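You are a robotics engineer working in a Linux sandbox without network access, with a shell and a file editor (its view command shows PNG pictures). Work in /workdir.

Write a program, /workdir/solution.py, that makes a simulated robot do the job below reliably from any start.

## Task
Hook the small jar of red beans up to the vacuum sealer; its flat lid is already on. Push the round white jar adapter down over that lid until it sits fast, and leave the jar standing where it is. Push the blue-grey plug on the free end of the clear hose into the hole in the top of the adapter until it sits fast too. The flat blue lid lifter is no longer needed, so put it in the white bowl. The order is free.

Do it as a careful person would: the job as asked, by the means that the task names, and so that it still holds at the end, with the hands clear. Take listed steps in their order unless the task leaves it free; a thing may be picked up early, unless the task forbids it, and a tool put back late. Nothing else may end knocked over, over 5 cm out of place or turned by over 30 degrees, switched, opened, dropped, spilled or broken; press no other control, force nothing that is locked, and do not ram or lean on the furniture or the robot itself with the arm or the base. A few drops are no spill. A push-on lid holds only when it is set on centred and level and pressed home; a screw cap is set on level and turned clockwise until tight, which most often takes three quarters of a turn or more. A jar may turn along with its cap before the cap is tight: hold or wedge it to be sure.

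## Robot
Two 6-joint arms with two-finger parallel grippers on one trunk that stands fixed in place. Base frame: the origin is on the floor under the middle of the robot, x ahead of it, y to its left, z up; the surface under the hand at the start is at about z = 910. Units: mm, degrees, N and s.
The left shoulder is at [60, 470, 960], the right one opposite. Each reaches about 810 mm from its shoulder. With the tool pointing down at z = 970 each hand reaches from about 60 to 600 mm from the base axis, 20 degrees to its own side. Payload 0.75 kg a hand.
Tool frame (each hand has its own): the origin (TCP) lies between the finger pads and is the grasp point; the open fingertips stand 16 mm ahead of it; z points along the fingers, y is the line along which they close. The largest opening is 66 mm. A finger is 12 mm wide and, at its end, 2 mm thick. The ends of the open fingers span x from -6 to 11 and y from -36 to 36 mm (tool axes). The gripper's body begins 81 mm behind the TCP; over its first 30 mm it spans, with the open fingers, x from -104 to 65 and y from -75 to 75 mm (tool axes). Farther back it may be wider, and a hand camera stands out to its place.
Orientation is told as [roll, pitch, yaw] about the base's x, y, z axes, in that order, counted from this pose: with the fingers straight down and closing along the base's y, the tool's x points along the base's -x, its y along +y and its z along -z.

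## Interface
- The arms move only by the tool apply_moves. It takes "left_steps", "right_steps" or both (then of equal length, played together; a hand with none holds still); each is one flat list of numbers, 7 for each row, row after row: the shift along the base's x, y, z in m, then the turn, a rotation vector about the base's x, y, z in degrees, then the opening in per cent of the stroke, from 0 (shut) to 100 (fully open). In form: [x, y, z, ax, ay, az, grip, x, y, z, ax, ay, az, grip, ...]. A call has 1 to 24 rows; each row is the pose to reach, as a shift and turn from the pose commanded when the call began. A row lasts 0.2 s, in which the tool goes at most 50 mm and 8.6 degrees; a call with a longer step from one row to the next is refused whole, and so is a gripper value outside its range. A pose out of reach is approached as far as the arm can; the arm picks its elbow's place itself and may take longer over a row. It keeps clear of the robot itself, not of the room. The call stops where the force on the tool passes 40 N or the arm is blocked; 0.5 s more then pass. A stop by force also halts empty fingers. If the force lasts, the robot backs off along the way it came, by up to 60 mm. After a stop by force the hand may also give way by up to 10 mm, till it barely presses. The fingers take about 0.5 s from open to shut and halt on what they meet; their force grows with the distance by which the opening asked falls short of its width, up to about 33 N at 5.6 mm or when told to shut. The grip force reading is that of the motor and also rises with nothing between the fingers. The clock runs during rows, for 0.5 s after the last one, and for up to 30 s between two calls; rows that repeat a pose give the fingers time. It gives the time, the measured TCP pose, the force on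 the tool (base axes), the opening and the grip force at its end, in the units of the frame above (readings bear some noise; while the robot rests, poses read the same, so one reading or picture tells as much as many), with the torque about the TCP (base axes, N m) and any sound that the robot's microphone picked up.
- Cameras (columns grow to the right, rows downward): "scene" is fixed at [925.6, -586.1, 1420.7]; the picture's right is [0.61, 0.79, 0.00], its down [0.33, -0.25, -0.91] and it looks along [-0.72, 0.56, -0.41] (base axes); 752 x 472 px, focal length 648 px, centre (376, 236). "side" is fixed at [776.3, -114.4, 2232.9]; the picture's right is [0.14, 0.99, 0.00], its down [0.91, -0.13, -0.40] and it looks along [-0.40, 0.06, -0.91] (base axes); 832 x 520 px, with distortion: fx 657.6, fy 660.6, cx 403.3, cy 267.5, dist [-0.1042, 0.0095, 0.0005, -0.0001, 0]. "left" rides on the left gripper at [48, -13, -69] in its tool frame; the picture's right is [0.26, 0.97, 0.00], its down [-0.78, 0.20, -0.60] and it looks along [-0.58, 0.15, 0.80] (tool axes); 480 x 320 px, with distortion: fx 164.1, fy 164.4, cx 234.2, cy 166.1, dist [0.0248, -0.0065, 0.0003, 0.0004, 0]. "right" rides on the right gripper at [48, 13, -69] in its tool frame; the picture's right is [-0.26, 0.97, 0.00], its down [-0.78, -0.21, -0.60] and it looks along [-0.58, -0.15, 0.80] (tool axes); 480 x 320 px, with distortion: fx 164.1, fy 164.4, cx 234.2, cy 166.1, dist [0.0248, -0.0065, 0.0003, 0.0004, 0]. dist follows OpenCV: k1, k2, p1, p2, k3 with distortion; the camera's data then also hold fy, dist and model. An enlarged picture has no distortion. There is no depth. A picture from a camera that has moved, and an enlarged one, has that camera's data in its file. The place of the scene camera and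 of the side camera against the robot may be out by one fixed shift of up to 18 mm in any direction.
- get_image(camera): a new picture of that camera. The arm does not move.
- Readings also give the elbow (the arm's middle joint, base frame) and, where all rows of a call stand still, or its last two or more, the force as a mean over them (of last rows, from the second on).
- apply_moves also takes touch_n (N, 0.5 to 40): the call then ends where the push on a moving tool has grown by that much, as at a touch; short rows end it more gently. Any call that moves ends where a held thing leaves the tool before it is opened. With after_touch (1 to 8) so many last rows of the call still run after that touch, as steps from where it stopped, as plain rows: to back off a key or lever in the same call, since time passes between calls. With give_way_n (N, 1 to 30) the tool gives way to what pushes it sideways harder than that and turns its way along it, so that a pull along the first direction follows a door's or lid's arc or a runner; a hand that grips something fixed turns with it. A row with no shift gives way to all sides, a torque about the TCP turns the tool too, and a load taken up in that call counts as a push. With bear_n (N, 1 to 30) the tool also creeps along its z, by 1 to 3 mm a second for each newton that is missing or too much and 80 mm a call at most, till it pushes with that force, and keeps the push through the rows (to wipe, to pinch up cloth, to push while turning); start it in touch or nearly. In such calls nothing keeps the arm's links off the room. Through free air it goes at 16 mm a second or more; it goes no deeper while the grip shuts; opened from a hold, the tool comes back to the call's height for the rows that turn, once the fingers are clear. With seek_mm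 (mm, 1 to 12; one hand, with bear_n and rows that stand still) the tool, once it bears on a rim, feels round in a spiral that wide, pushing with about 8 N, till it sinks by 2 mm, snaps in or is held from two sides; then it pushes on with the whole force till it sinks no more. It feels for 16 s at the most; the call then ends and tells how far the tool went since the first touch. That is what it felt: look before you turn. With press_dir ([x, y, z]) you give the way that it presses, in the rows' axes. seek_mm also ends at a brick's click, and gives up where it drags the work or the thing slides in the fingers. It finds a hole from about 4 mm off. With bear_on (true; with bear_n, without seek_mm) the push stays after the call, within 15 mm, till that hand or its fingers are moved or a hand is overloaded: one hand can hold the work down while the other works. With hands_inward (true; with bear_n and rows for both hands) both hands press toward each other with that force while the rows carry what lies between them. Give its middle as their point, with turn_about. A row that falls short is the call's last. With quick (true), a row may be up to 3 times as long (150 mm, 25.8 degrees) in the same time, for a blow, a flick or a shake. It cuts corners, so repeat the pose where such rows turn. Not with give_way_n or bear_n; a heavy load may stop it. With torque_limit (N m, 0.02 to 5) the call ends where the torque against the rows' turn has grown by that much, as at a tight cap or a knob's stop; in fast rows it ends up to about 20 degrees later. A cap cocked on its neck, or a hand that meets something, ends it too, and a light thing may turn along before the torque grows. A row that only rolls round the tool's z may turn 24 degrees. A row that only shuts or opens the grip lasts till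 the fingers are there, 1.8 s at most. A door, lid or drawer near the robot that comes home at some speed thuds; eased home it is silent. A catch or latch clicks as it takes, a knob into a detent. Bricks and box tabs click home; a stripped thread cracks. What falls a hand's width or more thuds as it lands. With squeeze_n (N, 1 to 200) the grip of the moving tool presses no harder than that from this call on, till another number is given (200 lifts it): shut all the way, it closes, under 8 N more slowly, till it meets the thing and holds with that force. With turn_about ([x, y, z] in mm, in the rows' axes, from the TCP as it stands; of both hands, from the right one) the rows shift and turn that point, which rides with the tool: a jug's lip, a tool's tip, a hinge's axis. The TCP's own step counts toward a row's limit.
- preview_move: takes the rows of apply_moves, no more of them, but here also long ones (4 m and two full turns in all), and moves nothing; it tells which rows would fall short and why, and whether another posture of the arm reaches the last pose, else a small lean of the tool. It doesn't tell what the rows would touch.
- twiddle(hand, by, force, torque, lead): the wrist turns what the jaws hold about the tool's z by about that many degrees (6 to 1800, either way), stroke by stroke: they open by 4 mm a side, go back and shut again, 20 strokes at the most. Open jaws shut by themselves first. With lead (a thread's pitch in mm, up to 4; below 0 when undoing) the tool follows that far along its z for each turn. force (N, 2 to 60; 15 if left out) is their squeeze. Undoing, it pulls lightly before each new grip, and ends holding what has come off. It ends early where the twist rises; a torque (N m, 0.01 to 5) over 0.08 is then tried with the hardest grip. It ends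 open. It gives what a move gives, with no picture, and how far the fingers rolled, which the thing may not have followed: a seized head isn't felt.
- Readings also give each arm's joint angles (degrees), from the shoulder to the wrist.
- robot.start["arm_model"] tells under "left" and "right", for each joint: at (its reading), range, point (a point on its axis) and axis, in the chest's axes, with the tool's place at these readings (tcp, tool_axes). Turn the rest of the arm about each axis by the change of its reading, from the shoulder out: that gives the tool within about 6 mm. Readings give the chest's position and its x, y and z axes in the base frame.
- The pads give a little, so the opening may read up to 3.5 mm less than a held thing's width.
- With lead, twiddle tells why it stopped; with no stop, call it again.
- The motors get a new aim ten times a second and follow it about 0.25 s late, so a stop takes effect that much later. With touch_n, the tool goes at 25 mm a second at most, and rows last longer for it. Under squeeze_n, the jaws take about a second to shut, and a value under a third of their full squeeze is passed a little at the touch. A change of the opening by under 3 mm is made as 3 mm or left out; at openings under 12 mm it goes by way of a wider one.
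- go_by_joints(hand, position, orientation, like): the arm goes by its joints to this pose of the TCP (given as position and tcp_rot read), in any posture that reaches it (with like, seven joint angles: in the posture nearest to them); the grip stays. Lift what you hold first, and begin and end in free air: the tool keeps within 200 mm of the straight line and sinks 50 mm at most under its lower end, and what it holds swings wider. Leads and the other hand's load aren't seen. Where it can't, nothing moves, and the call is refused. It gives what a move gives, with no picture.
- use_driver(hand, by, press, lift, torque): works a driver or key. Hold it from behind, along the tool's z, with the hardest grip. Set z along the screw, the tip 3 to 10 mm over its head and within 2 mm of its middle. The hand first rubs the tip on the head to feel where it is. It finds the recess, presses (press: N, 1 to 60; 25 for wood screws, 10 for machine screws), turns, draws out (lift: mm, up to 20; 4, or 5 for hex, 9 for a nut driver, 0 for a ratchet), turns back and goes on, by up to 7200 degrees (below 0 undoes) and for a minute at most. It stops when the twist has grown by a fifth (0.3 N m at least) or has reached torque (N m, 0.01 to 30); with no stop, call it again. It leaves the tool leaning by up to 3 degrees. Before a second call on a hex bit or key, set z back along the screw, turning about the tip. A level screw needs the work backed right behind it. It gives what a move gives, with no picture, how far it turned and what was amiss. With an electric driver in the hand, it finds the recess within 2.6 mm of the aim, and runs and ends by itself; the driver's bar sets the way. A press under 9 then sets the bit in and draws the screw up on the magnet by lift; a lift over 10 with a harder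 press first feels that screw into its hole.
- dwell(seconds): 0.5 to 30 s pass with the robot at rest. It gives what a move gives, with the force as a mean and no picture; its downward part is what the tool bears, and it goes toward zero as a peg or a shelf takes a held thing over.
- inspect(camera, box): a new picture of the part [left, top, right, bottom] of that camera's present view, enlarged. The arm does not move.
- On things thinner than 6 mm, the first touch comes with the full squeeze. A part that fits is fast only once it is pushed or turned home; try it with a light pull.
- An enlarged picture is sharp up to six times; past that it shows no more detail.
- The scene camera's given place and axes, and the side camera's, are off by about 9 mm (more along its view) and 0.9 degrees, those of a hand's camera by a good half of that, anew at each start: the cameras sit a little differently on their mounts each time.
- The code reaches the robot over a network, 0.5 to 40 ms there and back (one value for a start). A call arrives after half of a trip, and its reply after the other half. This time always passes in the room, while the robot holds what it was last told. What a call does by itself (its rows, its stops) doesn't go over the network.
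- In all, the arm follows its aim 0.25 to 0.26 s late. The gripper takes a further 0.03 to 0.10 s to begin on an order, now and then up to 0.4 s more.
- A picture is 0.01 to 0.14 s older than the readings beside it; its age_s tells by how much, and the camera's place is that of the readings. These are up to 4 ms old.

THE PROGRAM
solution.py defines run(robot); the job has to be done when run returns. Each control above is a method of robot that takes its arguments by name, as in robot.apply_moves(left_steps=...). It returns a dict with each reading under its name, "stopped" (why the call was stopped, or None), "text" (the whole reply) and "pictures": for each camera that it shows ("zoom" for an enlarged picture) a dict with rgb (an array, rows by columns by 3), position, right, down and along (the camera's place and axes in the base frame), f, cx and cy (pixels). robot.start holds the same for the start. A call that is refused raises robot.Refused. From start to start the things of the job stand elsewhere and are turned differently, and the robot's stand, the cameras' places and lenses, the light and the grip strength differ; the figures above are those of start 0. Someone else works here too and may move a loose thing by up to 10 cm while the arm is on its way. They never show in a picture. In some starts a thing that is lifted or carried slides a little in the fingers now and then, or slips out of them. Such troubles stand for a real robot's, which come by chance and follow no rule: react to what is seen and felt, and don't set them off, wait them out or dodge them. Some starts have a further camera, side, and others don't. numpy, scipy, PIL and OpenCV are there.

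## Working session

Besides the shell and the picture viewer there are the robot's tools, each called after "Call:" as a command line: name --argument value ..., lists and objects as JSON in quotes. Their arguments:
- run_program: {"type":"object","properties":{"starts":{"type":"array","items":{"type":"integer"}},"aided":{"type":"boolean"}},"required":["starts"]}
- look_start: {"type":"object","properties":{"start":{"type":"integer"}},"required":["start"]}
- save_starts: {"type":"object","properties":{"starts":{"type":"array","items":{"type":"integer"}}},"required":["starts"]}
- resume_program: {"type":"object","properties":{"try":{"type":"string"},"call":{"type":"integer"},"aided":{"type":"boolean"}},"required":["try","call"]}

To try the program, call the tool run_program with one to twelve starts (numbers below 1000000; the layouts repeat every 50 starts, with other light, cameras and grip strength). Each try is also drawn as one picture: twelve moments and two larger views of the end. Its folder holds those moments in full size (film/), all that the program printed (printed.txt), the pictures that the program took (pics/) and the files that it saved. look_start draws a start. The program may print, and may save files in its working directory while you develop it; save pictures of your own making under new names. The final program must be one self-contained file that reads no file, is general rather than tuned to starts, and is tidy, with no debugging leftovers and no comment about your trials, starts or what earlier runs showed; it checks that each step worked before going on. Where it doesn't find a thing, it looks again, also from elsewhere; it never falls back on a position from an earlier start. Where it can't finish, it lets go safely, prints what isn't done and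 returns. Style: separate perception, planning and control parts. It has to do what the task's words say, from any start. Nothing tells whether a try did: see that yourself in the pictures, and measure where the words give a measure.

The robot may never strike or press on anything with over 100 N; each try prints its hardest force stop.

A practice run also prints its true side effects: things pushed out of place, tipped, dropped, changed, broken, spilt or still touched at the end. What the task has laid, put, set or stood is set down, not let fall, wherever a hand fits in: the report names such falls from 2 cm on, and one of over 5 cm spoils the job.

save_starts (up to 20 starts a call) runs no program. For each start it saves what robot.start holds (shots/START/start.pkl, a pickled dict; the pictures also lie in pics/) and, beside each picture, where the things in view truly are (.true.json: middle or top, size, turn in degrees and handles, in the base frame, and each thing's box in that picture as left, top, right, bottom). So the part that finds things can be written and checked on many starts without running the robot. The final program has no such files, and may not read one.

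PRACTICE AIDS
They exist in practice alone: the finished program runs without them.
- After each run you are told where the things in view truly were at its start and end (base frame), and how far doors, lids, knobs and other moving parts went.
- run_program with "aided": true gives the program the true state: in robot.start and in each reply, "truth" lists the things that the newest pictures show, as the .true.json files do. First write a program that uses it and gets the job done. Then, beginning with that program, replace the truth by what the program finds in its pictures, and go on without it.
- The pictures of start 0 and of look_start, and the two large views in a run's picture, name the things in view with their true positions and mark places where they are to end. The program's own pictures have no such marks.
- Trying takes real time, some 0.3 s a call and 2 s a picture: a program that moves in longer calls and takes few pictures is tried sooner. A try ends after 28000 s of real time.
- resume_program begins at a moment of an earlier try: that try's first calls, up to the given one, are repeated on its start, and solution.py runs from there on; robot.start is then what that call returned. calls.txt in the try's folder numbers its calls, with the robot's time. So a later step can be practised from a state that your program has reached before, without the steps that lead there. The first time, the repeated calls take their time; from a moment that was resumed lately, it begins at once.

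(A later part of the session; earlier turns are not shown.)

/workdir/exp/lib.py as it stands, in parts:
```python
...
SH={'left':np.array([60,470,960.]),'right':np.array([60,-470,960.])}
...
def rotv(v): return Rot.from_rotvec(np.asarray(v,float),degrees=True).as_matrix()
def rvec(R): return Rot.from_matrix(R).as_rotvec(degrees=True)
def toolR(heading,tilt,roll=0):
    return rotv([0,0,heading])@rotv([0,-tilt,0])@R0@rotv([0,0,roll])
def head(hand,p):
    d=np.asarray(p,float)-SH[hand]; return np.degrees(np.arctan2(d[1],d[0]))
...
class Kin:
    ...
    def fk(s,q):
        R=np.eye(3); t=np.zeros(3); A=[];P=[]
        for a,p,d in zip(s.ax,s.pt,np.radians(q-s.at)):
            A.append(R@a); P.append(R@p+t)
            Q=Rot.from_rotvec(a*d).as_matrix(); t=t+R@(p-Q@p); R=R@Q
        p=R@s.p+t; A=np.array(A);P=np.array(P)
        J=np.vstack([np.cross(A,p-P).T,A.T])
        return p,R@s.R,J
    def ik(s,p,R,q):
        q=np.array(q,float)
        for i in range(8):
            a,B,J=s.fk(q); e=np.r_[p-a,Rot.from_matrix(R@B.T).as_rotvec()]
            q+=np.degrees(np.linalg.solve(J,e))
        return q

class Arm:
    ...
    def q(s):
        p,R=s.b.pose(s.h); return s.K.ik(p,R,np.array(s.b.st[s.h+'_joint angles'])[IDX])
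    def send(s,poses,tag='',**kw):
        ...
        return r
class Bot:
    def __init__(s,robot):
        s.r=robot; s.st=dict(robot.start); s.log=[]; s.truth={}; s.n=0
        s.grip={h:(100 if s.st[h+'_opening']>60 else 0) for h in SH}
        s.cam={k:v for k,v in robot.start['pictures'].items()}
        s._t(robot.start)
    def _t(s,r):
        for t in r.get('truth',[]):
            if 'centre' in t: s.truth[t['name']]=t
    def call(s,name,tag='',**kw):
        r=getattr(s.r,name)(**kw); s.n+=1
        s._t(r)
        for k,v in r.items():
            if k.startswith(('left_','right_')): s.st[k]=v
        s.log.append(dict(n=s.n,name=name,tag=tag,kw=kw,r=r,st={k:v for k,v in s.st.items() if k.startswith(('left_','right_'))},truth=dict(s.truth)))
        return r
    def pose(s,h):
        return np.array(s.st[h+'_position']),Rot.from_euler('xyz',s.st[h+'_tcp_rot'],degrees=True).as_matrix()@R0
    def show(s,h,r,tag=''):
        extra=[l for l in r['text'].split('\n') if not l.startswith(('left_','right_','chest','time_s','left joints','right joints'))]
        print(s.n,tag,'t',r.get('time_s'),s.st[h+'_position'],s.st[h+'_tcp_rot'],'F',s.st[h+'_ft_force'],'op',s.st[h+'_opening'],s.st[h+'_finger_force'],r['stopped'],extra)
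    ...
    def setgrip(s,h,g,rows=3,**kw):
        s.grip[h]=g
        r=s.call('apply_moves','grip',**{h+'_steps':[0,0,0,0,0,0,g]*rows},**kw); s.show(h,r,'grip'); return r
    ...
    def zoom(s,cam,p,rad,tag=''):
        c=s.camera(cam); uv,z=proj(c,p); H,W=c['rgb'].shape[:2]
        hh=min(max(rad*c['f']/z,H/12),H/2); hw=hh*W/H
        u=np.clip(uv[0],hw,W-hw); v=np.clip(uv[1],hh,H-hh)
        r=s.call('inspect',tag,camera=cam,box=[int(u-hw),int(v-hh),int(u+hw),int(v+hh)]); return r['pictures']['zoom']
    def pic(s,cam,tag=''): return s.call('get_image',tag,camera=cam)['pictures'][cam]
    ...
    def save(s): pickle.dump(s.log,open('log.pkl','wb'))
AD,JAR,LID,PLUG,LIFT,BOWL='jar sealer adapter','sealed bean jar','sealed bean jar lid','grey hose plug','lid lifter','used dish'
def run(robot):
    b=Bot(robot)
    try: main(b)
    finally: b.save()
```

```bash
cd /workdir; cut -c1-150 runs/006_start5/printed.txt | head -52
```

```text
1 above err [ -0.3   1.4 -11.2] [ 0.6  1.3 -0.2] side [-1.  1.  1.  1. -1. -1.] e [ 0.24  0.57 -0.33 -1.   -0.15  0.67] None
2 above err [2.8 0.1 4.9] [-0.  -0.5  0.2] side [ 1. -1. -1. -1.  1.  1.] e [ 0.28 -1.61 -0.74 -0.76 -0.04  0.75] None
3 above err [-0.6  0.1 -3.8] [-0.1  0.4 -0.1] side [ 1. -1.  1.  1. -1. -1.] e [ 0.41 -1.63  0.08 -1.09 -0.27  0.82] None
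4 above err [ 1.4 -0.4  3.3] [-0.2 -0.4 -0.2] side [ 1.  0. -1. -1.  1.  1.] e [ 0.53 -0.65 -0.87 -1.42  0.33  1.42] None
5 above2 err [-2.8  1.7 -3. ] [ 0.4  0.1 -0.4] side [ 1.  1.  1. -1. -1.  1.] e [ 0.41  0.59 -0.14 -1.48 -0.23  1.76] None
6 above2 err [ 2.2 -0.2  2.9] [-0.2  0.3  0.1] side [-1.  1. -1. -1.  1.  1.] e [ 0.44  0.5  -0.88 -2.39 -0.19  2.51] None
7 above2 err [-2.5  1.  -2.5] [-0.1 -0.  -0. ] side [ 1. -1.  1. -1. -1.  1.] e [ 0.62 -1.22 -0.37 -2.37 -0.11  2.35] None
8 above2 err [ 1.8 -0.6  2.8] [-0.2 -0.1 -0.1] side [-1.  1. -1.  1.  1. -1.] e [ 0.47  0.75 -1.28 -2.48  0.26  2.62] None
9 [2, 0, 0] err [-0.1  1.4 -3.6] [0.4 0.1 0.3] side [-1.  1.  1. -1. -1.  1.] e [ 0.41  0.59 -0.18 -1.97 -0.3   2.  ] None
10 [2, 0, 0] err [-0.1 -2.   3.4] [-0.  -0.3 -0.2] side [-1.  1. -1.  1.  1. -1.] e [ 0.18  0.6  -1.04 -1.34 -0.03  1.54] None
11 [-2, 0, 0] err [-2.   1.3 -3. ] [-0.   0.5 -0.2] side [ 0. -1.  1.  1. -1.  1.] e [ 0.48 -1.29 -0.22 -2.42 -0.49  2.66] None
12 [0, 2, 0] err [ 3.  -1.1  4.2] [-0.3 -0.4  0.3] side [-1. -1. -1. -1.  1.  1.] e [ 0.31 -1.35 -0.96 -2.36  0.04  2.32] None
13 [0, 2, 0] err [-0.8  2.6 -3.4] [0.4 0.  0.3] side [-1. -1.  1.  1. -1. -1.] e [ 0.26 -1.22 -0.25 -1.31 -0.32  1.26] None
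14 [0, -2, 0] err [-0.2 -2.2  1.9] [ 0.  -0.  -0.2] side [ 1.  1. -1.  1.  1. -1.] e [ 0.43  0.62 -1.09 -1.32 -0.1   1.28] None
15 [0, 0, -2] err [-0.1  1.2 -2.3] [ 0.1  0.2 -0.2] side [-1. -1.  1.  0. -1.  0.] e [ 0.33 -1.42  0.03 -2.26 -0.61  2.36] None
16 [0, 0, -2] err [-0.1 -3.9  3.4] [-0.6 -0.5 -0.4] side [ 1.  1. -1. -1. -1.  1.] e [ 0.41  0.52 -1.02 -1.67 -0.15  1.78] None
17 [0, 0, 2] err [-1.7  4.4 -4.3] [0.5 0.5 0.1] side [-1. -1.  1. -1.  1.  1.] e [ 0.29 -1.19 -0.51 -2.    0.46  2.16] None
18 [0, 0, 2] err [ 1.3 -3.7  3.7] [-0.1 -0.1 -0.1] side [ 1.  1. -1. -1.  1.  1.] e [ 0.47  0.41 -0.72 -1.89 -0.27  2.  ] None
19 [1, 1, 0] err [-1.3  2.5 -3.2] [-0.1  0.1 -0.1] side [-1. -1.  1.  1. -1. -1.] e [ 0.32 -1.31 -0.3  -2.3  -0.2   2.46] None
20 [-1, 0, 1] err [ 1.1 -2.5  3.9] [-0.  -0.3  0.1] side [ 1.  1. -1. -1.  1.  1.] e [ 0.42  0.53 -0.83 -1.76 -0.09  1.91] None
21 [0, -1, -1] err [-0.6  2.6 -5.5] [-0.1  0.2  0. ] side [-1.  1.  1.  1. -1. -1.] e [ 0.34  0.56 -0.51 -2.21  0.23  2.31] None
22 [10, 0, 0] err [ 1.3 -0.9  4.2] [0.3 0.  0. ] side [-1.  1. -1.  1.  1. -1.] e [ 0.33  0.48 -0.91 -1.84 -0.26  2.04] None
23 [0, 10, 0] err [-1.8  1.2 -2.4] [-0.  0.  0.] side [-1. -1.  1.  1. -1. -1.] e [ 0.23 -1.3  -0.23 -1.75 -0.36  1.89] None
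24 [0, 0, 10] err [ 1.2 -0.7  3.1] [-0.2 -0.2  0.1] side [-1. -1. -1. -1.  1.  1.] e [ 0.25 -1.25 -1.25 -1.81  0.13  1.97] None
25 [-10, 0, 0] err [-1.1  0.5 -3.3] [0.  0.3 0.1] side [ 1. -1.  1. -1. -1.  1.] e [ 0.56 -1.33 -0.29 -1.97 -0.17  1.85] None
26 [0, -10, 0] err [ 0.1 -1.5  3.2] [ 0.  -0.4 -0.3] side [ 1.  1. -1. -1.  1.  1.] e [ 0.42  0.7  -1.22 -1.76  0.15  2.  ] None
27 [0, 0, -10] err [-0.2  1.  -3.7] [0.  0.6 0.3] side [-1.  1.  1.  1. -1.  1.] e [ 0.22  0.49 -0.08 -1.99 -0.41  1.97] None
28 low err [ 2.3 -8.8 10. ] [ 3.9  1.6 -1.6] side [ 1. -1.  1. -1. -1.  1.] e [  0.41  -1.75   5.25 -17.68  -9.67  19.07] None
29 low err [ 1.7 -8.4 10.4] [ 3.4  1.1 -1.5] side [-1. -1.  1. -1. -1.  1.] e [-2.2000e-01 -1.8200e+00  1.0000e+01  5.0257e+02  1.5160e+01 -4.9951e+02
30 low err [ 0.5 -7.6 10.3] [ 3.5  1.1 -1.6] side [-1. -1.  1.  1.  1. -1.] e [-5.5000e-01 -1.6600e+00  1.4530e+01 -7.7692e+02  2.1200e+01  7.8172e+02
31 low err [ 0.4 -7.6 10.3] [ 3.5  1.1 -1.6] side [-1.  1.  1.  1.  1. -1.] e [-8.60000e-01  5.10000e-01  1.90600e+01  1.00307e+03 -2.94500e+01
 -9.96570e+02] None
33 low err [ 0.2 -7.6 42.3] [ 3.5  1.1 -1.6] side [-1.  1.  1.  1.  1. -1.] e [ -1.06   2.73  26.72 -62.54  13.6   70.43] None
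34 low err [ 0.1 -7.5 42.3] [ 3.5  1.2 -1.7] side [-1.  1.  1.  1.  1. -1.] e [  -1.34    7.14   33.78  632.87  -28.67 -623.26] None
35 low err [-105.4   40.9   45.5] [  8.3  25.2 -10.2] side [-1.  1.  1.  1. -1. -1.] e [ -1.18  26.04  35.27  59.7   10.17 -59.43] None
36 low err [-89.2  71.8  20.2] [ 19.3  13.1 -10.9] side [-1.  1. -1.  1. -1. -1.] e [ -1.39  46.16  31.22  84.97 -31.98 -78.49] stopped in row 5 (left
40 top err [-111.8 -195.1   63.5] [-66.1  53.5   0.6] side [-1.  1. -1. -1.  1.  1.] e [ -3.95  13.1   31.42 -35.06  26.31 -29.92] None
41 top err [-35.1 -87.1  82.6] [-33.   43.3 -16.4] side [ 1. -1.  1. -1.  1.  1.] e [ 532.26 -759.54 1626.68 -627.41  211.05 1004.61] None
43 top err [-36.1 -86.5  82.8] [-33.2  43.  -18.4] side [ 1. -1.  1. -1. -1.  1.] e [-128.41 -322.67 -512.79 -774.21 -728.9  1586.45] None
45 top err [-94.5  24.7  -4.7] [-42.7  48.1 -49.2] side [ 1.  1. -1. -1.  1. -1.] e [-1043.5  -2409.43   142.44 -1055.84    88.48 -2328.58] None
48 top err [  36.2 -148.7 -141.1] [-43.6 -35.5 -88.1] side [ 1.  1. -1. -1.  1.  1.] e [  183.78  1041.99 -2343.71   -20.37  -860.41 -1815.93] stopped
49 jar err [  91.7 -361.7 -110.7] [ -40.5  -45.8 -106.6] side [-1. -1. -1. -1.  1.  1.] e [  32.23 -300.78  577.73 -695.38   52.36  564.88] stopped in
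53 jar err [ 242.7 -239.9 -104.8] [ -2.7  -2.1 -29.9] side [-1. -1. -1. -1.  1.  1.] e [ 37.86 -63.96  45.43  -9.47  -2.93 202.25] None
54 jar err [ 189.8  -85.8 -169.1] [ 16.6   7.8 -26.1] side [ 1. -1.  1. -1.  1.  1.] e [ 567.9  -969.61 1228.76 -377.89   67.7    80.23] stopped in ro
57 jar err [ 212.8 -112.1 -176.2] [ 21.6  -5.2 -25.6] side [ 1. -1. -1. -1.  1.  1.] e [  39.23 -233.59  409.07 -881.11 -355.24 -319.84] None
58 jar err [ 293.8 -289.2 -113. ] [ 12.  -28.4  -9.1] side [ 1. -1.  1.  1.  1.  1.] e [  -70.07 -1891.43  3799.53 -3383.86 -1841.68 -2233.85] stopped
59 plug err [  93.9 -149.8 -171.3] [-15. -38. -17.] side [-1. -1. -1.  1.  1. -1.] e [  685.75  -606.3    146.39 -1475.97  -289.78   165.36] stopped i
61 plug err [-10.2  92.  210. ] [62.6  3.   6.4] side [-1. -1. -1. -1.  1. -1.] e [  28.99  118.19   80.44  802.28  152.91 1310.48] None
62 plug err [ 53.9  98.6 279.1] [ 64.5 -18.2  21.8] side [-1. -1.  1.  1. -1. -1.] e [  -401.26   9918.49 -19969.59  -6034.06   1012.75  -9935.13] Non
66 plug err [ 12.1  76.4 195.7] [ 65.5 -42.4  65. ] side [-1.  1. -1.  1.  1.  1.] e [ 617.95 -792.58 1475.32  403.71 -263.46 1349.39] None
68 plug err [-92.9 106.2 105.6] [ -11.9 -138.6   44.4] side [-1.  1.  1.  1. -1. -1.] e [   64.     269.42   -20.43 -2950.97   169.35  2919.04] None
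73 plug err [-133.6  104.2  231.8] [-50.2 -93.8  39.2] side [-1.  1. -1.  1.  1. -1.] e [  786.51 -3135.58  4806.92   722.44 -1926.     990.56] None
```

```bash
cd /workdir; cat > exp/e3.py <<'E'
def main(b):
    h='left'; a=Arm(b,h); P=np.array([400,120,1120.]); R=toolR(head(h,P),35)
    a.send([(P,R)]*2)
    q0=a.K.ik(a.pc,a.Rc,a.q()); amp=np.array([.6,2.,1.8,.6,1.4,.6]); out=[]
    ph=np.r_[np.arange(0,15),np.arange(15,-15,-1),np.arange(-15,15),np.arange(15,-1,-1)]/15
    for t in ph:
        qc=q0+amp*t
        a.send([a.K.fk(qc)[:2]]); out.append((qc-q0,a.q()-q0,b.st[h+'_ft_force']))
    out2=[]; rng=np.random.default_rng(0); t=np.zeros(6)
    for i in range(40):
        t2=rng.uniform(-1,1,6); n=[1,4,10][i%3]
        a.send([a.K.fk(q0+amp*(t+(t2-t)*k/n))[:2] for k in range(1,n+1)]); t=t2
        out2.append((amp*t,a.q()-q0,n))
    out3=[]
    for i in range(16):
        t2=rng.uniform(-1,1,6); a.send([a.K.fk(q0+amp*t2)[:2]]*2)
        half=np.array([.3,1.3,1.,.25,.6,.25]); rep=1+i%2; n=24//rep-1
        c=rng.uniform(-.3,.3,6)*amp
        a.send([a.K.fk(q0+c+half*(1+(i//2)%2*0.5)*(-1)**k*(1-k/n))[:2] for k in range(n+1) for _ in range(rep)])
        out3.append((c,a.q()-q0,rep,(i//2)%2,b.pose(h)[0]-a.pc))
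    pickle.dump((out,out2,out3),open('sysid.pkl','wb'))
E
cat exp/lib.py exp/e3.py > solution.py
```

```text
(no output)
```

Call:
run_program --starts '[5,31]'

```text
start 5: the program ran to its end; ended at 238 s after 172 calls; force stops 0; side effects: none; picture: runs/007_start5/film.png
truly, at the start (base frame, mm): sealed bean jar middle [375.0, 210.0, 971.0], turned -28.0 degrees; jar sealer adapter middle [370.0, 73.0, 936.0], turned -85.0 degrees; lid lifter middle [264.0, -21.0, 919.0], turned 94.0 degrees; used dish top [483.0, -141.0, 918.0], turned 147.0 degrees; sealed bean jar lid middle [375.0, 210.0, 1032.0], turned -97.0 degrees; grey hose plug middle [442.0, 339.0, 916.0], turned -78.0 degrees; spare jar lid middle [545.0, -385.0, 912.0], turned -50.0 degrees; empty pint jar middle [590.0, -600.0, 971.0], turned -80.0 degrees; bent used jar lid middle [525.0, -678.0, 914.0], turned 110.0 degrees; clear hose middle [609.0, 290.0, 956.0]; top right unit drawer middle [457.0, -455.0, 781.0], slid to 0.0 (shut 0.0, open 475.0); used dish middle [483.0, -141.0, 944.0], turned 147.0 degrees
truly, at the end (base frame, mm): sealed bean jar middle [375.0, 210.0, 971.0], turned -28.0 degrees; jar sealer adapter middle [370.0, 73.0, 936.0], turned -85.0 degrees; lid lifter middle [264.0, -21.0, 919.0], turned 94.0 degrees; used dish top [483.0, -141.0, 918.0], turned 147.0 degrees; sealed bean jar lid middle [375.0, 210.0, 1032.0], turned -97.0 degrees; grey hose plug middle [442.0, 339.0, 916.0], turned -78.0 degrees; clear hose middle [609.0, 290.0, 956.0]; used dish middle [483.0, -141.0, 944.0], turned 147.0 degrees; sealer lid middle [720.0, 144.0, 963.0], turned to -0.0 degrees (shut 0.0, open 100.0); spare jar lid middle [545.0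, -385.0, 912.0], turned -50.0 degrees; empty pint jar middle [590.0, -600.0, 971.0], turned -80.0 degrees; orange hose plug middle [730.0, 284.0, 989.0], turned -90.0 degrees; bent used jar lid middle [525.0, -678.0, 914.0], turned 110.0 degrees; top right unit drawer middle [457.0, -455.0, 781.0], slid to 0.0 (shut 0.0, open 475.0); vacuum sealer middle [757.0, 142.0, 944.0], turned -90.0 degrees; sealer lock lever middle [722.0, -82.0, 952.0], turned to 0.0 degrees (shut 0.0, open 75.0)
truly, parts that move: top right unit drawer slides from 0 (shut) to 475 (open) mm: 0 at the start, 0 to 0 on the way, 0 at the end; sealer lid turns from 0 (shut) to 100 (open) degrees: -0 at the start, -0 to -0 on the way, -0 at the end; sealer lock lever turns from 0 (shut) to 75 (open) degrees: 0 at the start, 0 to 0 on the way, 0 at the end

start 31: the program ran to its end; ended at 243 s after 172 calls; force stops 0; side effects: none; picture: runs/007_start31/film.png
truly, at the start (base frame, mm): sealed bean jar middle [375.0, 202.0, 971.0], turned -18.0 degrees; jar sealer adapter middle [367.0, 71.0, 936.0], turned 9.0 degrees; lid lifter middle [434.0, -36.0, 919.0], turned 163.0 degrees; used dish top [440.0, -229.0, 918.0], turned -34.0 degrees; sealed bean jar lid middle [375.0, 202.0, 1032.0], turned -88.0 degrees; grey hose plug middle [442.0, 339.0, 916.0], turned -78.0 degrees; used dish middle [440.0, -229.0, 944.0], turned -34.0 degrees; spare jar lid middle [545.0, -385.0, 912.0], turned -50.0 degrees; empty pint jar middle [590.0, -600.0, 971.0], turned -80.0 degrees; bent used jar lid middle [525.0, -678.0, 914.0], turned 110.0 degrees; clear hose middle [609.0, 290.0, 956.0]; top right unit drawer middle [457.0, -455.0, 781.0], slid to 0.0 (shut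 0.0, open 475.0)
truly, at the end (base frame, mm): sealed bean jar middle [375.0, 202.0, 971.0], turned -18.0 degrees; jar sealer adapter middle [367.0, 71.0, 936.0], turned 9.0 degrees; lid lifter middle [434.0, -36.0, 919.0], turned 163.0 degrees; used dish top [440.0, -229.0, 918.0], turned -34.0 degrees; sealed bean jar lid middle [375.0, 202.0, 1032.0], turned -88.0 degrees; grey hose plug middle [442.0, 339.0, 916.0], turned -78.0 degrees; clear hose middle [609.0, 290.0, 956.0]; used dish middle [440.0, -229.0, 944.0], turned -34.0 degrees; spare jar lid middle [545.0, -385.0, 912.0], turned -50.0 degrees; sealer lid middle [720.0, 144.0, 963.0], turned to -0.0 degrees (shut 0.0, open 100.0); empty pint jar middle [590.0, -600.0, 971.0], turned -80.0 degrees; orange hose plug middle [730.0, 284.0, 989.0], turned -90.0 degrees; bent used jar lid middle [525.0, -678.0, 914.0], turned 110.0 degrees; top right unit drawer middle [457.0, -455.0, 781.0], slid to 0.0 (shut 0.0, open 475.0); sealer lock lever middle [722.0, -82.0, 952.0], turned to 0.0 degrees (shut 0.0, open 75.0); vacuum sealer middle [757.0, 142.0, 944.0], turned -90.0 degrees
truly, parts that move: top right unit drawer slides from 0 (shut) to 475 (open) mm: 0 at the start, 0 to 0 on the way, 0 at the end; sealer lid turns from 0 (shut) to 100 (open) degrees: -0 at the start, -0 to -0 on the way, -0 at the end; sealer lock lever turns from 0 (shut) to 75 (open) degrees: 0 at the start, 0 to 0 on the way, 0 at the end
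```

```bash
cd /workdir; python3 -c "import matplotlib; print(matplotlib.__version__)"; cat > /tmp/a.py <<'E'
import pickle,numpy as np,cv2
np.set_printoptions(precision=2,suppress=True,linewidth=200,floatmode='fixed')
M=np.full((600,1500,3),255,np.uint8)
for r,run in enumerate(['007_start5','007_start31']):
    o,o2,o3=pickle.load(open(f'runs/{run}/sysid.pkl','rb'))
    C=np.array([x[0] for x in o]);Q=np.array([x[1] for x in o])
    for i,j in enumerate([0,1,2,3,4]):
        sc=130/np.abs(C[:,j]).max(); m=Q[:,j].mean()
        f=lambda c,q:(int(i*300+150+c*sc),int(r*300+150-(q-m)*sc))
        cv2.rectangle(M,(i*300,r*300),(i*300+300,r*300+300),(200,200,200))
        cv2.putText(M,'j%d amp %.1f'%(j,130/sc),(i*300+5,r*300+15),0,.5,(0,0,0))
        for k in range(len(C)-1): cv2.line(M,f(C[k,j],Q[k,j]),f(C[k+1,j],Q[k+1,j]),(0,0,0))
        for c,q,n in o2: cv2.circle(M,f(c[j],q[j]),2,{1:(0,0,255),4:(0,160,0),10:(255,0,0)}[n],-1)
    for c,q,rep,big,e in o3: print(rep,big,q-c,e)
cv2.imwrite('view/m.png',M)
E
python3 /tmp/a.py
```

```text
1 0 [-0.26  0.91  0.41  0.69  0.06 -0.65] [  0.96  -0.82 -10.85]
2 0 [-0.38  0.55  0.59  0.82  0.25 -0.67] [ 0.00  1.12 -9.33]
1 1 [-0.44  0.37  0.46  0.82 -0.02 -0.88] [ 0.87  0.93 -6.37]
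2 1 [-0.45  0.33  0.69  1.09  0.09 -0.98] [-0.36  1.16 -7.96]
1 0 [-0.50  0.08  0.40  1.18  0.29 -1.02] [-0.60  1.55 -4.05]
2 0 [-0.36  0.45  0.43  0.78  0.09 -0.68] [ 0.40  0.62 -7.08]
1 1 [-0.49  0.38  0.56  1.05 -0.18 -0.84] [ 0.76  0.58 -6.93]
2 1 [-0.37  0.54  0.51  0.88  0.38 -0.80] [-0.22  0.91 -9.05]
1 0 [-0.42  0.24  0.56  1.11  0.03 -0.84] [-0.42  0.72 -6.06]
2 0 [-0.44  0.58  0.48  1.00  0.08 -0.76] [ 0.68  0.35 -8.50]
1 1 [-0.46  0.33  0.42  1.05 -0.15 -0.83] [ 0.76  0.33 -5.53]
2 1 [-0.41  0.62  0.52  0.82  0.17 -0.70] [ 0.71  0.70 -9.38]
1 0 [-0.39  0.58  0.33  0.92  0.41 -0.61] [ 0.06  0.73 -8.05]
2 0 [-0.46  0.55  0.27  0.84  0.17 -0.60] [ 1.27  0.61 -6.94]
1 1 [-0.34  0.45  0.33  0.76  0.11 -0.67] [ 0.43  0.37 -6.38]
2 1 [-0.47  0.47  0.66  1.05  0.26 -0.81] [-0.17  1.36 -9.22]
1 0 [-0.51  0.56  0.61  1.12  0.02 -0.82] [ 0.66  0.69 -9.15]
2 0 [-0.28  0.50  0.07  0.93  0.52 -0.71] [-0.60 -0.08 -5.73]
1 1 [-0.31  0.47  0.19  0.95  0.25 -0.66] [-0.13 -0.26 -5.77]
2 1 [-0.40  0.74  0.29  0.76  0.28 -0.70] [ 1.14  0.45 -8.96]
1 0 [-0.34 -0.12  0.45  1.00  0.32 -0.55] [-1.70  1.55 -2.85]
2 0 [-0.39  0.34  0.17  0.90  0.46 -0.58] [-0.20  1.02 -4.98]
1 1 [-0.56  0.56  0.31  1.27  0.01 -0.93] [ 1.16  0.17 -6.93]
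2 1 [-0.39  0.48  0.47  0.83  0.28 -0.71] [ 0.18  1.01 -8.05]
1 0 [-0.52  0.17  0.24  1.22  0.42 -0.89] [-0.42  1.42 -3.97]
2 0 [-0.59  0.77  0.32  1.15  0.05 -0.88] [ 1.98  0.25 -8.90]
1 1 [-0.45  0.36  0.22  0.98  0.33 -0.87] [ 0.26  0.93 -5.23]
2 1 [-0.23  0.67  0.12  0.76  0.23 -0.44] [ 0.41 -0.90 -6.98]
1 0 [-0.47  0.66  0.39  1.08  0.38 -0.75] [ 0.26  0.73 -9.05]
2 0 [-0.48  0.50  0.46  1.30  0.23 -0.68] [-0.13  0.31 -7.94]
1 1 [-0.47  0.16  0.51  0.96  0.33 -0.88] [-0.47  2.07 -5.58]
2 1 [-0.49  0.37  0.38  0.95  0.24 -0.78] [ 0.53  1.36 -6.32]Traceback (most recent call last):
  File "<string>", line 1, in <module>
    import matplotlib; print(matplotlib.__version__)
    ^^^^^^^^^^^^^^^^^
ModuleNotFoundError: No module named 'matplotlib'
```

View /workdir/view/m.png

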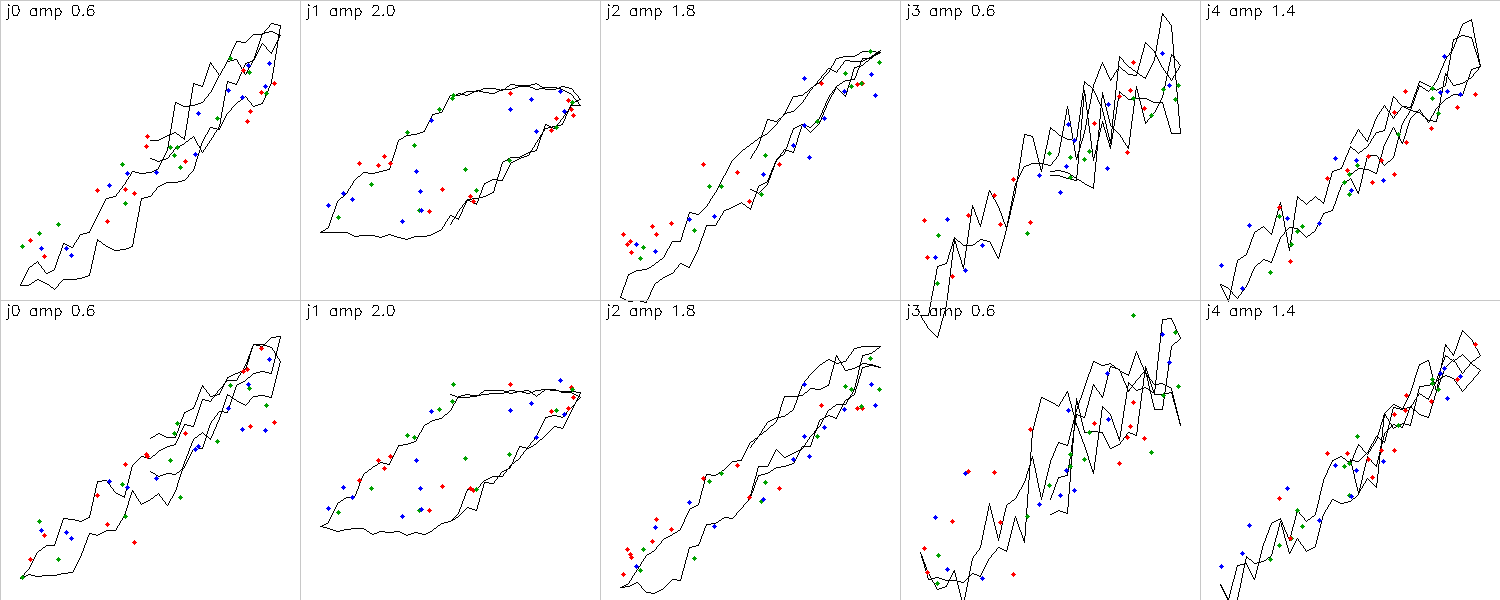

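```bash
cd /workdir; python3 - <<'E'
s=open('exp/lib.py').read()
i=s.index('IDX='); j=s.index('class Bot:')
s=s[:i]+'''
L1,L2,LT=306.,300.,200.
PLAY=np.array([.12,1.0,.3])
def joints(h,p,R):
    w=p-LT*R[:,2]-SH[h]; r=np.hypot(w[0],w[1]); D=min(np.linalg.norm(w),L1+L2-1e-3)
    az=np.arctan2(w[1],w[0]); up=np.arctan2(w[2],r)+np.arccos((L1**2+D**2-L2**2)/(2*L1*D))
    bend=np.arccos((L1**2+L2**2-D**2)/(2*L1*L2))
    out=np.array([np.cos(az),np.sin(az),0]); side=np.cross(out,[0,0,1])
    elbow=SH[h]+L1*(out*np.cos(up)+np.array([0,0,np.sin(up)]))
    return np.degrees([az,up,bend]),[(np.array([0,0,1.]),SH[h]),(side,SH[h]),(side,elbow)]
class Arm:
    def __init__(s,b,h): s.b=b; s.h=h; s.slack=np.zeros(3)
    def pose(s): return s.b.pose(s.h)
    def glide(s,p,R=None,mm=30,deg=6,tag='',hold=1,quiet=False,comp=True,**kw):
        p0,Q=s.pose(); R=Q if R is None else R; p=np.asarray(p,float)
        dr=rvec(R@Q.T); n=int(np.ceil(max(np.linalg.norm(p-p0)/mm,np.linalg.norm(dr)/deg,1)))
        q=q0=joints(s.h,p0,Q)[0]; sl=s.slack.copy(); poses=[]
        for k in range(1,n+1):
            pk,Rk=p0+(p-p0)*k/n,rotv(dr*k/n)@Q
            qn,axes=joints(s.h,pk,Rk); d=qn-q; q=qn
            if comp: sl=np.where(d>0.04,np.maximum(sl,.75*PLAY),np.where(d<-0.04,np.minimum(sl,-.75*PLAY),sl))
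            for (ax,pt),an in list(zip(axes,sl-s.slack))[::-1]:
                T=rotv(ax*an); pk=pt+T@(pk-pt); Rk=T@Rk
            poses.append((pk,Rk))
        full=[]; lp,lR=p0,Q
        for pk,Rk in poses:
            m=int(np.ceil(max(np.linalg.norm(pk-lp)/48,np.linalg.norm(rvec(Rk@lR.T))/8.3,1e-6)))
            full+=[(lp+(pk-lp)*k/m,rotv(rvec(Rk@lR.T)*k/m)@lR) for k in range(1,m+1)]; lp,lR=pk,Rk
        full+=[full[-1]]*hold; bp,bR=p0,Q
        for i in range(0,len(full),24):
            part=full[i:i+24]
            rows=[float(x) for pk,Rk in part for x in [*((pk-bp)/1000),*rvec(Rk@bR.T),s.b.grip[s.h]]]
            r=s.b.call('apply_moves',tag,**{s.h+'_steps':rows},**kw); bp,bR=part[-1]
            if r['stopped']: break
        qa=joints(s.h,*s.pose())[0]
        s.slack=np.zeros(3) if r['stopped'] else np.clip(sl+q-qa,-PLAY,PLAY)
        if not quiet: s.b.show(s.h,r,tag+' err %s %s'%(np.round(s.pose()[0]-p,1),np.round(rvec(s.pose()[1]@R.T),1)))
        return r
    def goto(s,p,R=None,tol=1.5,it=4,**kw):
        R=s.pose()[1] if R is None else R
        for i in range(it):
            r=s.glide(p,R,**kw); a,A=s.pose(); e=np.linalg.norm(a-p)
            if r['stopped'] or e>25 or (e<tol and np.linalg.norm(rvec(A@R.T))<1): break
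        return r
'''+s[j:]
s=s.replace("    finally: b.save()","    finally: b.save(); print(' '*1500)")
open('exp/lib.py','w').write(s)
E
cat > exp/e4.py <<'E'
def main(b):
    h='left'; a=Arm(b,h); o=Arm(b,'right'); A=b.T(AD); K=np.array([A[0],A[1],958.])
    hd=head(h,A)+20; R=toolR(hd,30); f=rotv([0,0,hd])@[1,0,0]
    a.goto(K+[0,0,150],R,tag='above',it=1)
    a.goto(K+[0,0,30],R,tag='above2'); b.zoom(h,A,62,'ad'); b.zoom(h,K,30,'knob')
    a.goto(K,R,tag='grasp'); b.zoom(h,A,62,'ad'); b.zoom('scene',K,70)
    b.setgrip(h,0,rows=5); b.zoom(h,A,62,'ad'); b.pt(AD)
    a.goto(K+[0,0,170],R,tag='lift'); b.zoom(h,b.T(AD)+[0,0,0],62,'ad'); b.pt(AD)
    A=b.T(AD)
    for z,t,d in ((1180,20,150),(1125,40,110),(1060,50,110)):
        g=rotv([0,0,65])@[1,0,0]
        o.goto(np.array([A[0],A[1],z])-g*d,toolR(65,t),tag='obs',it=1); b.zoom('right',A,62,'ad'); b.pic('right')
    a.goto(K+[0,0,230],R,tag='lift'); b.zoom('right',b.T(AD),62,'under')
    o.goto([300,-300,1165],toolR(35,0),it=1)
    J=b.T(LID); hd=head(h,J); R=toolR(hd,30)
    a.goto(J+[0,0,110],R,tag='jar'); b.pic(h); b.pt(AD)
    for dz in (30,10):
        for i in range(2):
            e=J+[0,0,2+26+dz]-b.T(AD); a.goto(a.pose()[0]+e,R,tag='servo'); b.pic(h); b.pt(AD)
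    b.zoom('scene',J,70)
    a.glide(a.pose()[0]-[0,0,40],R,mm=3,tag='touch',touch_n=8); b.zoom('scene',J,70); b.pt(AD,JAR)
    for n in (10,20,30):
        r=b.call('apply_moves',left_steps=[0,0,0,0,0,0,0]*12,bear_n=n,press_dir=[0,0,-1]); b.show(h,r,'bear %d'%n); b.zoom('scene',J,70); b.pt(AD,JAR)
    b.setgrip(h,100); b.zoom('scene',J,70); b.pt(AD,JAR)
    a.glide(a.pose()[0]+[0,0,60],tag='up'); b.zoom('scene',J,70); b.pic(h); b.pt(AD,JAR)
E
cat exp/lib.py exp/e4.py > solution.py
```

```text
(no output)
```

Call:
run_program --starts '[31]' --aided true

```text
start 31: the program ran to its end; ended at 51 s after 61 calls; force stops 1, the hardest at 40 N; side effects: none; picture: runs/008_start31/film.png
truly, at the start (base frame, mm): sealed bean jar middle [375.0, 202.0, 971.0], turned -18.0 degrees; jar sealer adapter middle [367.0, 71.0, 936.0], turned 9.0 degrees; lid lifter middle [434.0, -36.0, 919.0], turned 163.0 degrees; used dish top [440.0, -229.0, 918.0], turned -34.0 degrees; sealed bean jar lid middle [375.0, 202.0, 1032.0], turned -88.0 degrees; grey hose plug middle [442.0, 339.0, 916.0], turned -78.0 degrees; used dish middle [440.0, -229.0, 944.0], turned -34.0 degrees; spare jar lid middle [545.0, -385.0, 912.0], turned -50.0 degrees; empty pint jar middle [590.0, -600.0, 971.0], turned -80.0 degrees; bent used jar lid middle [525.0, -678.0, 914.0], turned 110.0 degrees; clear hose middle [609.0, 290.0, 956.0]; top right unit drawer middle [457.0, -455.0, 781.0], slid to 0.0 (shut 0.0, open 475.0)
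truly, at the end (base frame, mm): sealed bean jar middle [375.0, 202.0, 971.0], turned -18.0 degrees; jar sealer adapter middle [376.0, 202.0, 1042.0], turned 1.0 degrees; lid lifter middle [434.0, -36.0, 919.0], turned 163.0 degrees; used dish top [440.0, -229.0, 918.0], turned -34.0 degrees; sealed bean jar lid middle [375.0, 202.0, 1032.0], turned -87.0 degrees; grey hose plug middle [442.0, 339.0, 916.0], turned -78.0 degrees; used dish middle [440.0, -229.0, 944.0], turned -34.0 degrees; clear hose middle [609.0, 290.0, 956.0]; spare jar lid middle [545.0, -385.0, 912.0], turned -50.0 degrees; sealer lid middle [720.0, 144.0, 963.0], turned to -0.0 degrees (shut 0.0, open 100.0); orange hose plug middle [730.0, 284.0, 989.0], turned -90.0 degrees; vacuum sealer middle [757.0, 142.0, 944.0], turned -90.0 degrees
truly, parts that move: top right unit drawer slides from 0 (shut) to 475 (open) mm: 0 at the start, 0 to 0 on the way, 0 at the end; sealer lid turns from 0 (shut) to 100 (open) degrees: -0 at the start, -0 to -0 on the way, -0 at the end; sealer lock lever turns from 0 (shut) to 75 (open) degrees: 0 at the start, 0 to 0 on the way, 0 at the end
yaw': 0.0, 'tilt': 4, 'foot_top_z': [1029.0, 1089.0]}
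   truth {'name': 'sealed bean jar', 'centre': [376.0, 203.0, 972.0], 'yaw': -19.0, 'tilt': 1, 'foot_top_z': [909.0, 1034.0]}
57 grip t 49.4 [380.2, 201.2, 1081.3] [1.3, -35.3, -42.3] F [1.3, 0.2, -0.8] op 65.3 0.1 None ['stops so far: 1, the hardest at 40 N']
   truth {'name': 'jar sealer adapter', 'centre': [376.0, 202.0, 1042.0], 'yaw': 1.0, 'tilt': 0, 'foot_top_z': [1016.0, 1068.0]}
   truth {'name': 'sealed bean jar', 'centre': [375.0, 202.0, 971.0], 'yaw': -18.0, 'tilt': 0, 'foot_top_z': [910.0, 1032.0]}
59 up err [ 0.3 -1.  -2.9] [-0.1  0.5 -0.1] t 50.6 [380.5, 200.2, 1138.4] [0.8, -35.0, -42.1] F [-11.1, 6.7, -11.7] op 65.3 0.1 None ['stops so far: 1, the hardest at 40 N']
   truth {'name': 'jar sealer adapter', 'centre': [376.0, 202.0, 1042.0], 'yaw': 1.0, 'tilt': 0, 'foot_top_z': [1016.0, 1068.0]}
   truth {'name': 'sealed bean jar', 'centre': [375.0, 202.0, 971.0], 'yaw': -18.0, 'tilt': 0, 'foot_top_z': [910.0, 1032.0]}
```

```bash
cd /workdir; sed -e "s/'name': //; s/'centre': //; s/foot_top_z//" runs/008_start31/printed.txt | cut -c1-420; cat > tools/gl.py <<'E'
import sys,pickle,numpy as np,cv2
# gl.py run cols width n1 n2 ... : grid of logged pictures (call numbers; a-b ranges)
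run=sys.argv[1]; cols=int(sys.argv[2]); W=int(sys.argv[3]); L=pickle.load(open(f'runs/{run}/log.pkl','rb'))
want=set()
for a in sys.argv[4:]:
    a=a.split('-'); want|=set(range(int(a[0]),int(a[-1])+1))
ims=[];H=int(W*2/3)
for e in L:
    if e['n'] in want or not want:
        for k,p in e['r'].get('pictures',{}).items():
            im=p['rgb'][...,::-1]; s=min(W/im.shape[1],H/im.shape[0]); im=cv2.resize(im,None,fx=s,fy=s,interpolation=cv2.INTER_AREA)
            t=np.zeros((H,W,3),np.uint8); t[:im.shape[0],:im.shape[1]]=im[:H,:W]
            cv2.putText(t,'%d %s %s'%(e['n'],e['kw'].get('camera'),e['tag']),(3,13),0,0.45,(0,255,255),1); ims.append(t)
while len(ims)%cols: ims.append(ims[0]*0)
cv2.imwrite('view/m.png',np.vstack([np.hstack(ims[i:i+cols]) for i in range(0,len(ims),cols)]))
E
python3 tools/gl.py 008_start31 5 360
```

```text
1 above err [-0.1  0.8 -5.9] [ 0.4  0.7 -0.2] t 2.4 [366.9, 71.8, 1102.1] [-0.1, -29.2, -32.6] F [2.6, -3.6, 7.1] op 66.0 0.1 None []
2 above2 err [-2.5  1.8 -3.9] [ 0.5  0.5 -0.1] t 4.0 [364.5, 72.8, 984.1] [0.2, -29.3, -32.6] F [3.2, -2.1, 7.0] op 66.0 0.0 None []
3 above2 err [-1.3  1.2 -5. ] [0.5 0.2 0. ] t 4.9 [365.7, 72.2, 983.0] [0.4, -29.6, -32.6] F [-3.0, 2.3, 1.1] op 66.0 0.0 None []
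4 above2 err [-0.8  0.8 -3.2] [ 0.4  0.2 -0. ] t 5.8 [366.2, 71.8, 984.8] [0.3, -29.6, -32.6] F [-3.1, 4.6, -8.1] op 66.0 0.1 None []
5 above2 err [-0.2  0.5 -2. ] [ 0.2  0.3 -0.1] t 6.8 [366.8, 71.5, 986.0] [0.0, -29.7, -32.5] F [1.1, -3.9, -6.8] op 66.0 0.3 None []
8 grasp err [0.4 0.2 4.4] [-0.5 -0.2  0. ] t 7.8 [367.4, 71.2, 962.4] [-0.4, -30.4, -32.2] F [2.6, -1.9, 6.5] op 66.0 0.1 None []
9 grasp err [-0.6  0.1 -1.2] [ 0.2 -0.1  0.1] t 8.8 [366.4, 71.1, 956.8] [0.3, -30.0, -32.5] F [-0.5, 3.8, 2.9] op 66.0 0.1 None []
12 grip t 10.7 [366.9, 70.6, 961.6] [0.8, -30.6, -33.5] F [-5.2, 7.5, 5.1] op 41.6 33.1 None []
   truth {'jar sealer adapter', [367.0, 70.0, 937.0], 'yaw': 9.0, 'tilt': 1, '': [910.0, 964.0]}
14 lift err [-0.7  0.1 -7.7] [0.  0.7 0.5] t 12.7 [366.3, 71.1, 1120.3] [-0.4, -29.4, -31.7] F [-10.1, 16.7, -12.1] op 41.6 33.2 None []
15 lift err [-0.1  0.   0.2] [0.1 0.3 0.2] t 13.6 [366.9, 71.0, 1128.2] [-0.1, -29.7, -32.2] F [-10.3, 15.8, -13.3] op 41.6 33.2 None []
   truth {'jar sealer adapter', [365.0, 70.0, 1104.0], 'yaw': 9.0, 'tilt': 2, '': [1076.0, 1132.0]}
17 obs err [ 0.9  0.8 -8.4] [-0.8  0.3 -0.4] t 17.2 [302.5, -65.1, 1171.6] [-0.1, -19.2, 64.6] F [-9.9, -16.7, -14.3] op 66.0 0.1 None []
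20 obs err [-0.3  0.3 -3.8] [-0.6  0.4  0.2] t 18.9 [318.2, -29.4, 1121.2] [0.2, -39.3, 65.1] F [9.0, 16.0, 6.7] op 66.0 0.1 None []
23 obs err [-0.3 -0.3  0.5] [-0.  -0.3  0.1] t 20.3 [318.2, -30.0, 1060.5] [-0.4, -50.1, 65.4] F [7.5, 13.1, 3.1] op 66.0 0.1 None []
26 lift err [ 0.  -1.1  1.8] [0.1 0.  0.1] t 21.5 [367.0, 69.9, 1189.8] [0.1, -29.9, -32.4] F [-12.4, 19.6, -19.2] op 41.6 33.1 None []
27 lift err [ 2.6 -2.8 -4.7] [ 0.2  0.1 -0.3] t 22.5 [369.6, 68.2, 1183.3] [0.1, -29.8, -32.8] F [12.8, -20.3, 16.4] op 41.6 33.0 None []
28 lift err [ 2.4 -1.  -3.9] [0.4 0.1 0.2] t 23.4 [369.4, 70.0, 1184.1] [0.3, -29.7, -32.4] F [9.7, -12.2, 5.3] op 41.6 32.8 None []
29 lift err [ 0.5  0.3 -2.7] [0.5 0.4 0.1] t 24.4 [367.5, 71.3, 1185.3] [0.2, -29.4, -32.4] F [1.2, 1.3, -9.2] op 41.6 32.9 None []
31  err [2.  0.7 9.2] [ 0.3 -0.4  0.3] t 27.2 [302.0, -299.3, 1174.2] [0.0, -0.5, 35.3] F [-9.4, -4.9, -12.3] op 66.0 0.0 None []
32 jar err [-2.2  2.8 11.5] [-1.4  0.2  0.1] t 28.9 [372.8, 204.8, 1153.5] [-1.4, -30.7, -39.6] F [10.5, -10.2, 10.3] op 41.6 32.8 None []
33 jar err [-1.5  2.2  3.2] [-0.5 -0.3  0.1] t 29.9 [373.5, 204.2, 1145.2] [-0.2, -30.5, -40.2] F [3.1, -1.8, 8.2] op 41.6 33.1 None []
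34 jar err [ 0.4  0.5 -0.3] [-0.3 -0.1  0.1] t 30.8 [375.4, 202.5, 1141.7] [-0.2, -30.3, -40.2] F [-5.5, 3.6, -3.8] op 41.6 32.9 None []
   truth {'jar sealer adapter', [374.0, 200.0, 1118.0], 'yaw': 1.0, 'tilt': 2, '': [1090.0, 1146.0]}
36 servo err [ 0.7  2.1 -0.4] [0.3 0.2 0. ] t 31.8 [377.1, 206.6, 1113.3] [0.1, -29.6, -40.4] F [11.1, -10.8, 7.7] op 41.6 32.5 None []
37 servo err [ 0.7  1.5 -0.2] [ 0.1 -0.1  0.1] t 32.8 [377.1, 206.0, 1113.5] [0.1, -30.0, -40.3] F [13.4, -8.9, 7.9] op 41.6 33.3 None []
38 servo err [ 0.1  0.1 -0.5] [ 0.1 -0.2 -0.1] t 33.8 [376.5, 204.6, 1113.2] [0.3, -30.1, -40.6] F [-3.8, 3.4, -3.6] op 41.6 32.7 None []
   truth {'jar sealer adapter', [376.0, 202.0, 1090.0], 'yaw': 1.0, 'tilt': 2, '': [1063.0, 1118.0]}
40 servo err [ 0.2 -0.7 -0.8] [ 0.1 -0.1 -0.1] t 34.8 [375.7, 203.9, 1112.4] [0.1, -30.0, -40.5] F [11.5, -9.5, 7.9] op 41.6 33.1 None []
   truth {'jar sealer adapter', [375.0, 202.0, 1090.0], 'yaw': 1.0, 'tilt': 2, '': [1062.0, 1117.0]}
42 servo err [-0.7  1.   0.4] [ 0.  -0.1  0. ] t 35.7 [375.0, 204.9, 1092.8] [0.1, -30.1, -40.4] F [11.6, -8.9, 6.6] op 41.6 33.0 None []
   truth {'jar sealer adapter', [374.0, 203.0, 1070.0], 'yaw': 1.0, 'tilt': 2, '': [1042.0, 1098.0]}
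44 servo err [-1.6  0.2 -1.2] [-0.1  0.2  0. ] t 36.7 [374.4, 204.1, 1091.6] [-0.3, -29.9, -40.2] F [-10.2, 6.3, -7.5] op 41.6 33.3 None []
45 servo err [-1.   0.6 -1.4] [-0.   0.3 -0. ] t 37.7 [375.0, 204.5, 1091.4] [-0.2, -29.8, -40.3] F [-9.1, 6.9, -7.6] op 41.6 33.1 None []
46 servo err [ 0.2 -0.2 -0.2] [0.1 0.2 0. ] t 38.6 [376.2, 203.7, 1092.6] [-0.1, -29.8, -40.3] F [-9.0, 9.8, -9.4] op 41.6 32.6 None []
   truth {'jar sealer adapter', [375.0, 202.0, 1069.0], 'yaw': 1.0, 'tilt': 2, '': [1042.0, 1097.0]}
49 touch err [-0.1  0.8 36.4] [ 0.3  0.1 -0.3] t 40.0 [376.1, 204.5, 1089.0] [0.2, -29.7, -40.8] F [-6.6, 6.7, -10.2] op 41.6 32.7 stopped in row 3 (left hand): the force on the tool changed by as much as was asked; the commanded pose now lies on the row's line, as far along as the tool got ["stopped in row 3 (left hand): the force on the tool changed by as much as was asked; the commanded pose now lies on the row's 
   truth {'jar sealer adapter', [376.0, 202.0, 1066.0], 'yaw': 1.0, 'tilt': 2, '': [1038.0, 1094.0]}
   truth {'sealed bean jar', [375.0, 202.0, 971.0], 'yaw': -18.0, 'tilt': 0, '': [910.0, 1032.0]}
51 bear 10 t 43.0 [378.0, 202.7, 1082.9] [0.3, -31.6, -41.0] F [5.0, -4.8, 19.1] op 41.6 32.7 None []
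   truth {'jar sealer adapter', [377.0, 201.0, 1060.0], 'yaw': 1.0, 'tilt': 1, '': [1033.0, 1087.0]}
   truth {'sealed bean jar', [376.0, 202.0, 971.0], 'yaw': -18.0, 'tilt': 0, '': [910.0, 1033.0]}
53 bear 20 t 46.0 [379.5, 201.6, 1082.4] [0.6, -33.8, -41.4] F [6.0, -4.4, 30.8] op 41.6 32.6 None []
   truth {'jar sealer adapter', [378.0, 200.0, 1060.0], 'yaw': 0.0, 'tilt': 1, '': [1033.0, 1087.0]}
   truth {'sealed bean jar', [376.0, 202.0, 971.0], 'yaw': -18.0, 'tilt': 1, '': [910.0, 1033.0]}
55 bear 30 t 47.6 [380.2, 200.7, 1081.3] [1.1, -35.4, -42.2] F [-2.9, 1.9, -3.3] op 41.6 33.2 stopped in row 6 (left hand): the force on the tool passed its limit at 40 N (the readings are from after the stop); the commanded pose is now the measured one ['stops so far: 1, the hardest at 40 N', 'stopped in row 6 (left hand): the force on the tool passed its limit at 40 N (the readings are from after the stop); the com
   truth {'jar sealer adapter', [380.0, 201.0, 1059.0], 'yaw': 0.0, 'tilt': 4, '': [1029.0, 1089.0]}
   truth {'sealed bean jar', [376.0, 203.0, 972.0], 'yaw': -19.0, 'tilt': 1, '': [909.0, 1034.0]}
57 grip t 49.4 [380.2, 201.2, 1081.3] [1.3, -35.3, -42.3] F [1.3, 0.2, -0.8] op 65.3 0.1 None ['stops so far: 1, the hardest at 40 N']
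   truth {'jar sealer adapter', [376.0, 202.0, 1042.0], 'yaw': 1.0, 'tilt': 0, '': [1016.0, 1068.0]}
   truth {'sealed bean jar', [375.0, 202.0, 971.0], 'yaw': -18.0, 'tilt': 0, '': [910.0, 1032.0]}
59 up err [ 0.3 -1.  -2.9] [-0.1  0.5 -0.1] t 50.6 [380.5, 200.2, 1138.4] [0.8, -35.0, -42.1] F [-11.1, 6.7, -11.7] op 65.3 0.1 None ['stops so far: 1, the hardest at 40 N']
   truth {'jar sealer adapter', [376.0, 202.0, 1042.0], 'yaw': 1.0, 'tilt': 0, '': [1016.0, 1068.0]}
   truth {'sealed bean jar', [375.0, 202.0, 971.0], 'yaw': -18.0, 'tilt': 0, '': [910.0, 1032.0]}
                                                                                                                                                                                                                                                                                                                                                                                                                                    
```

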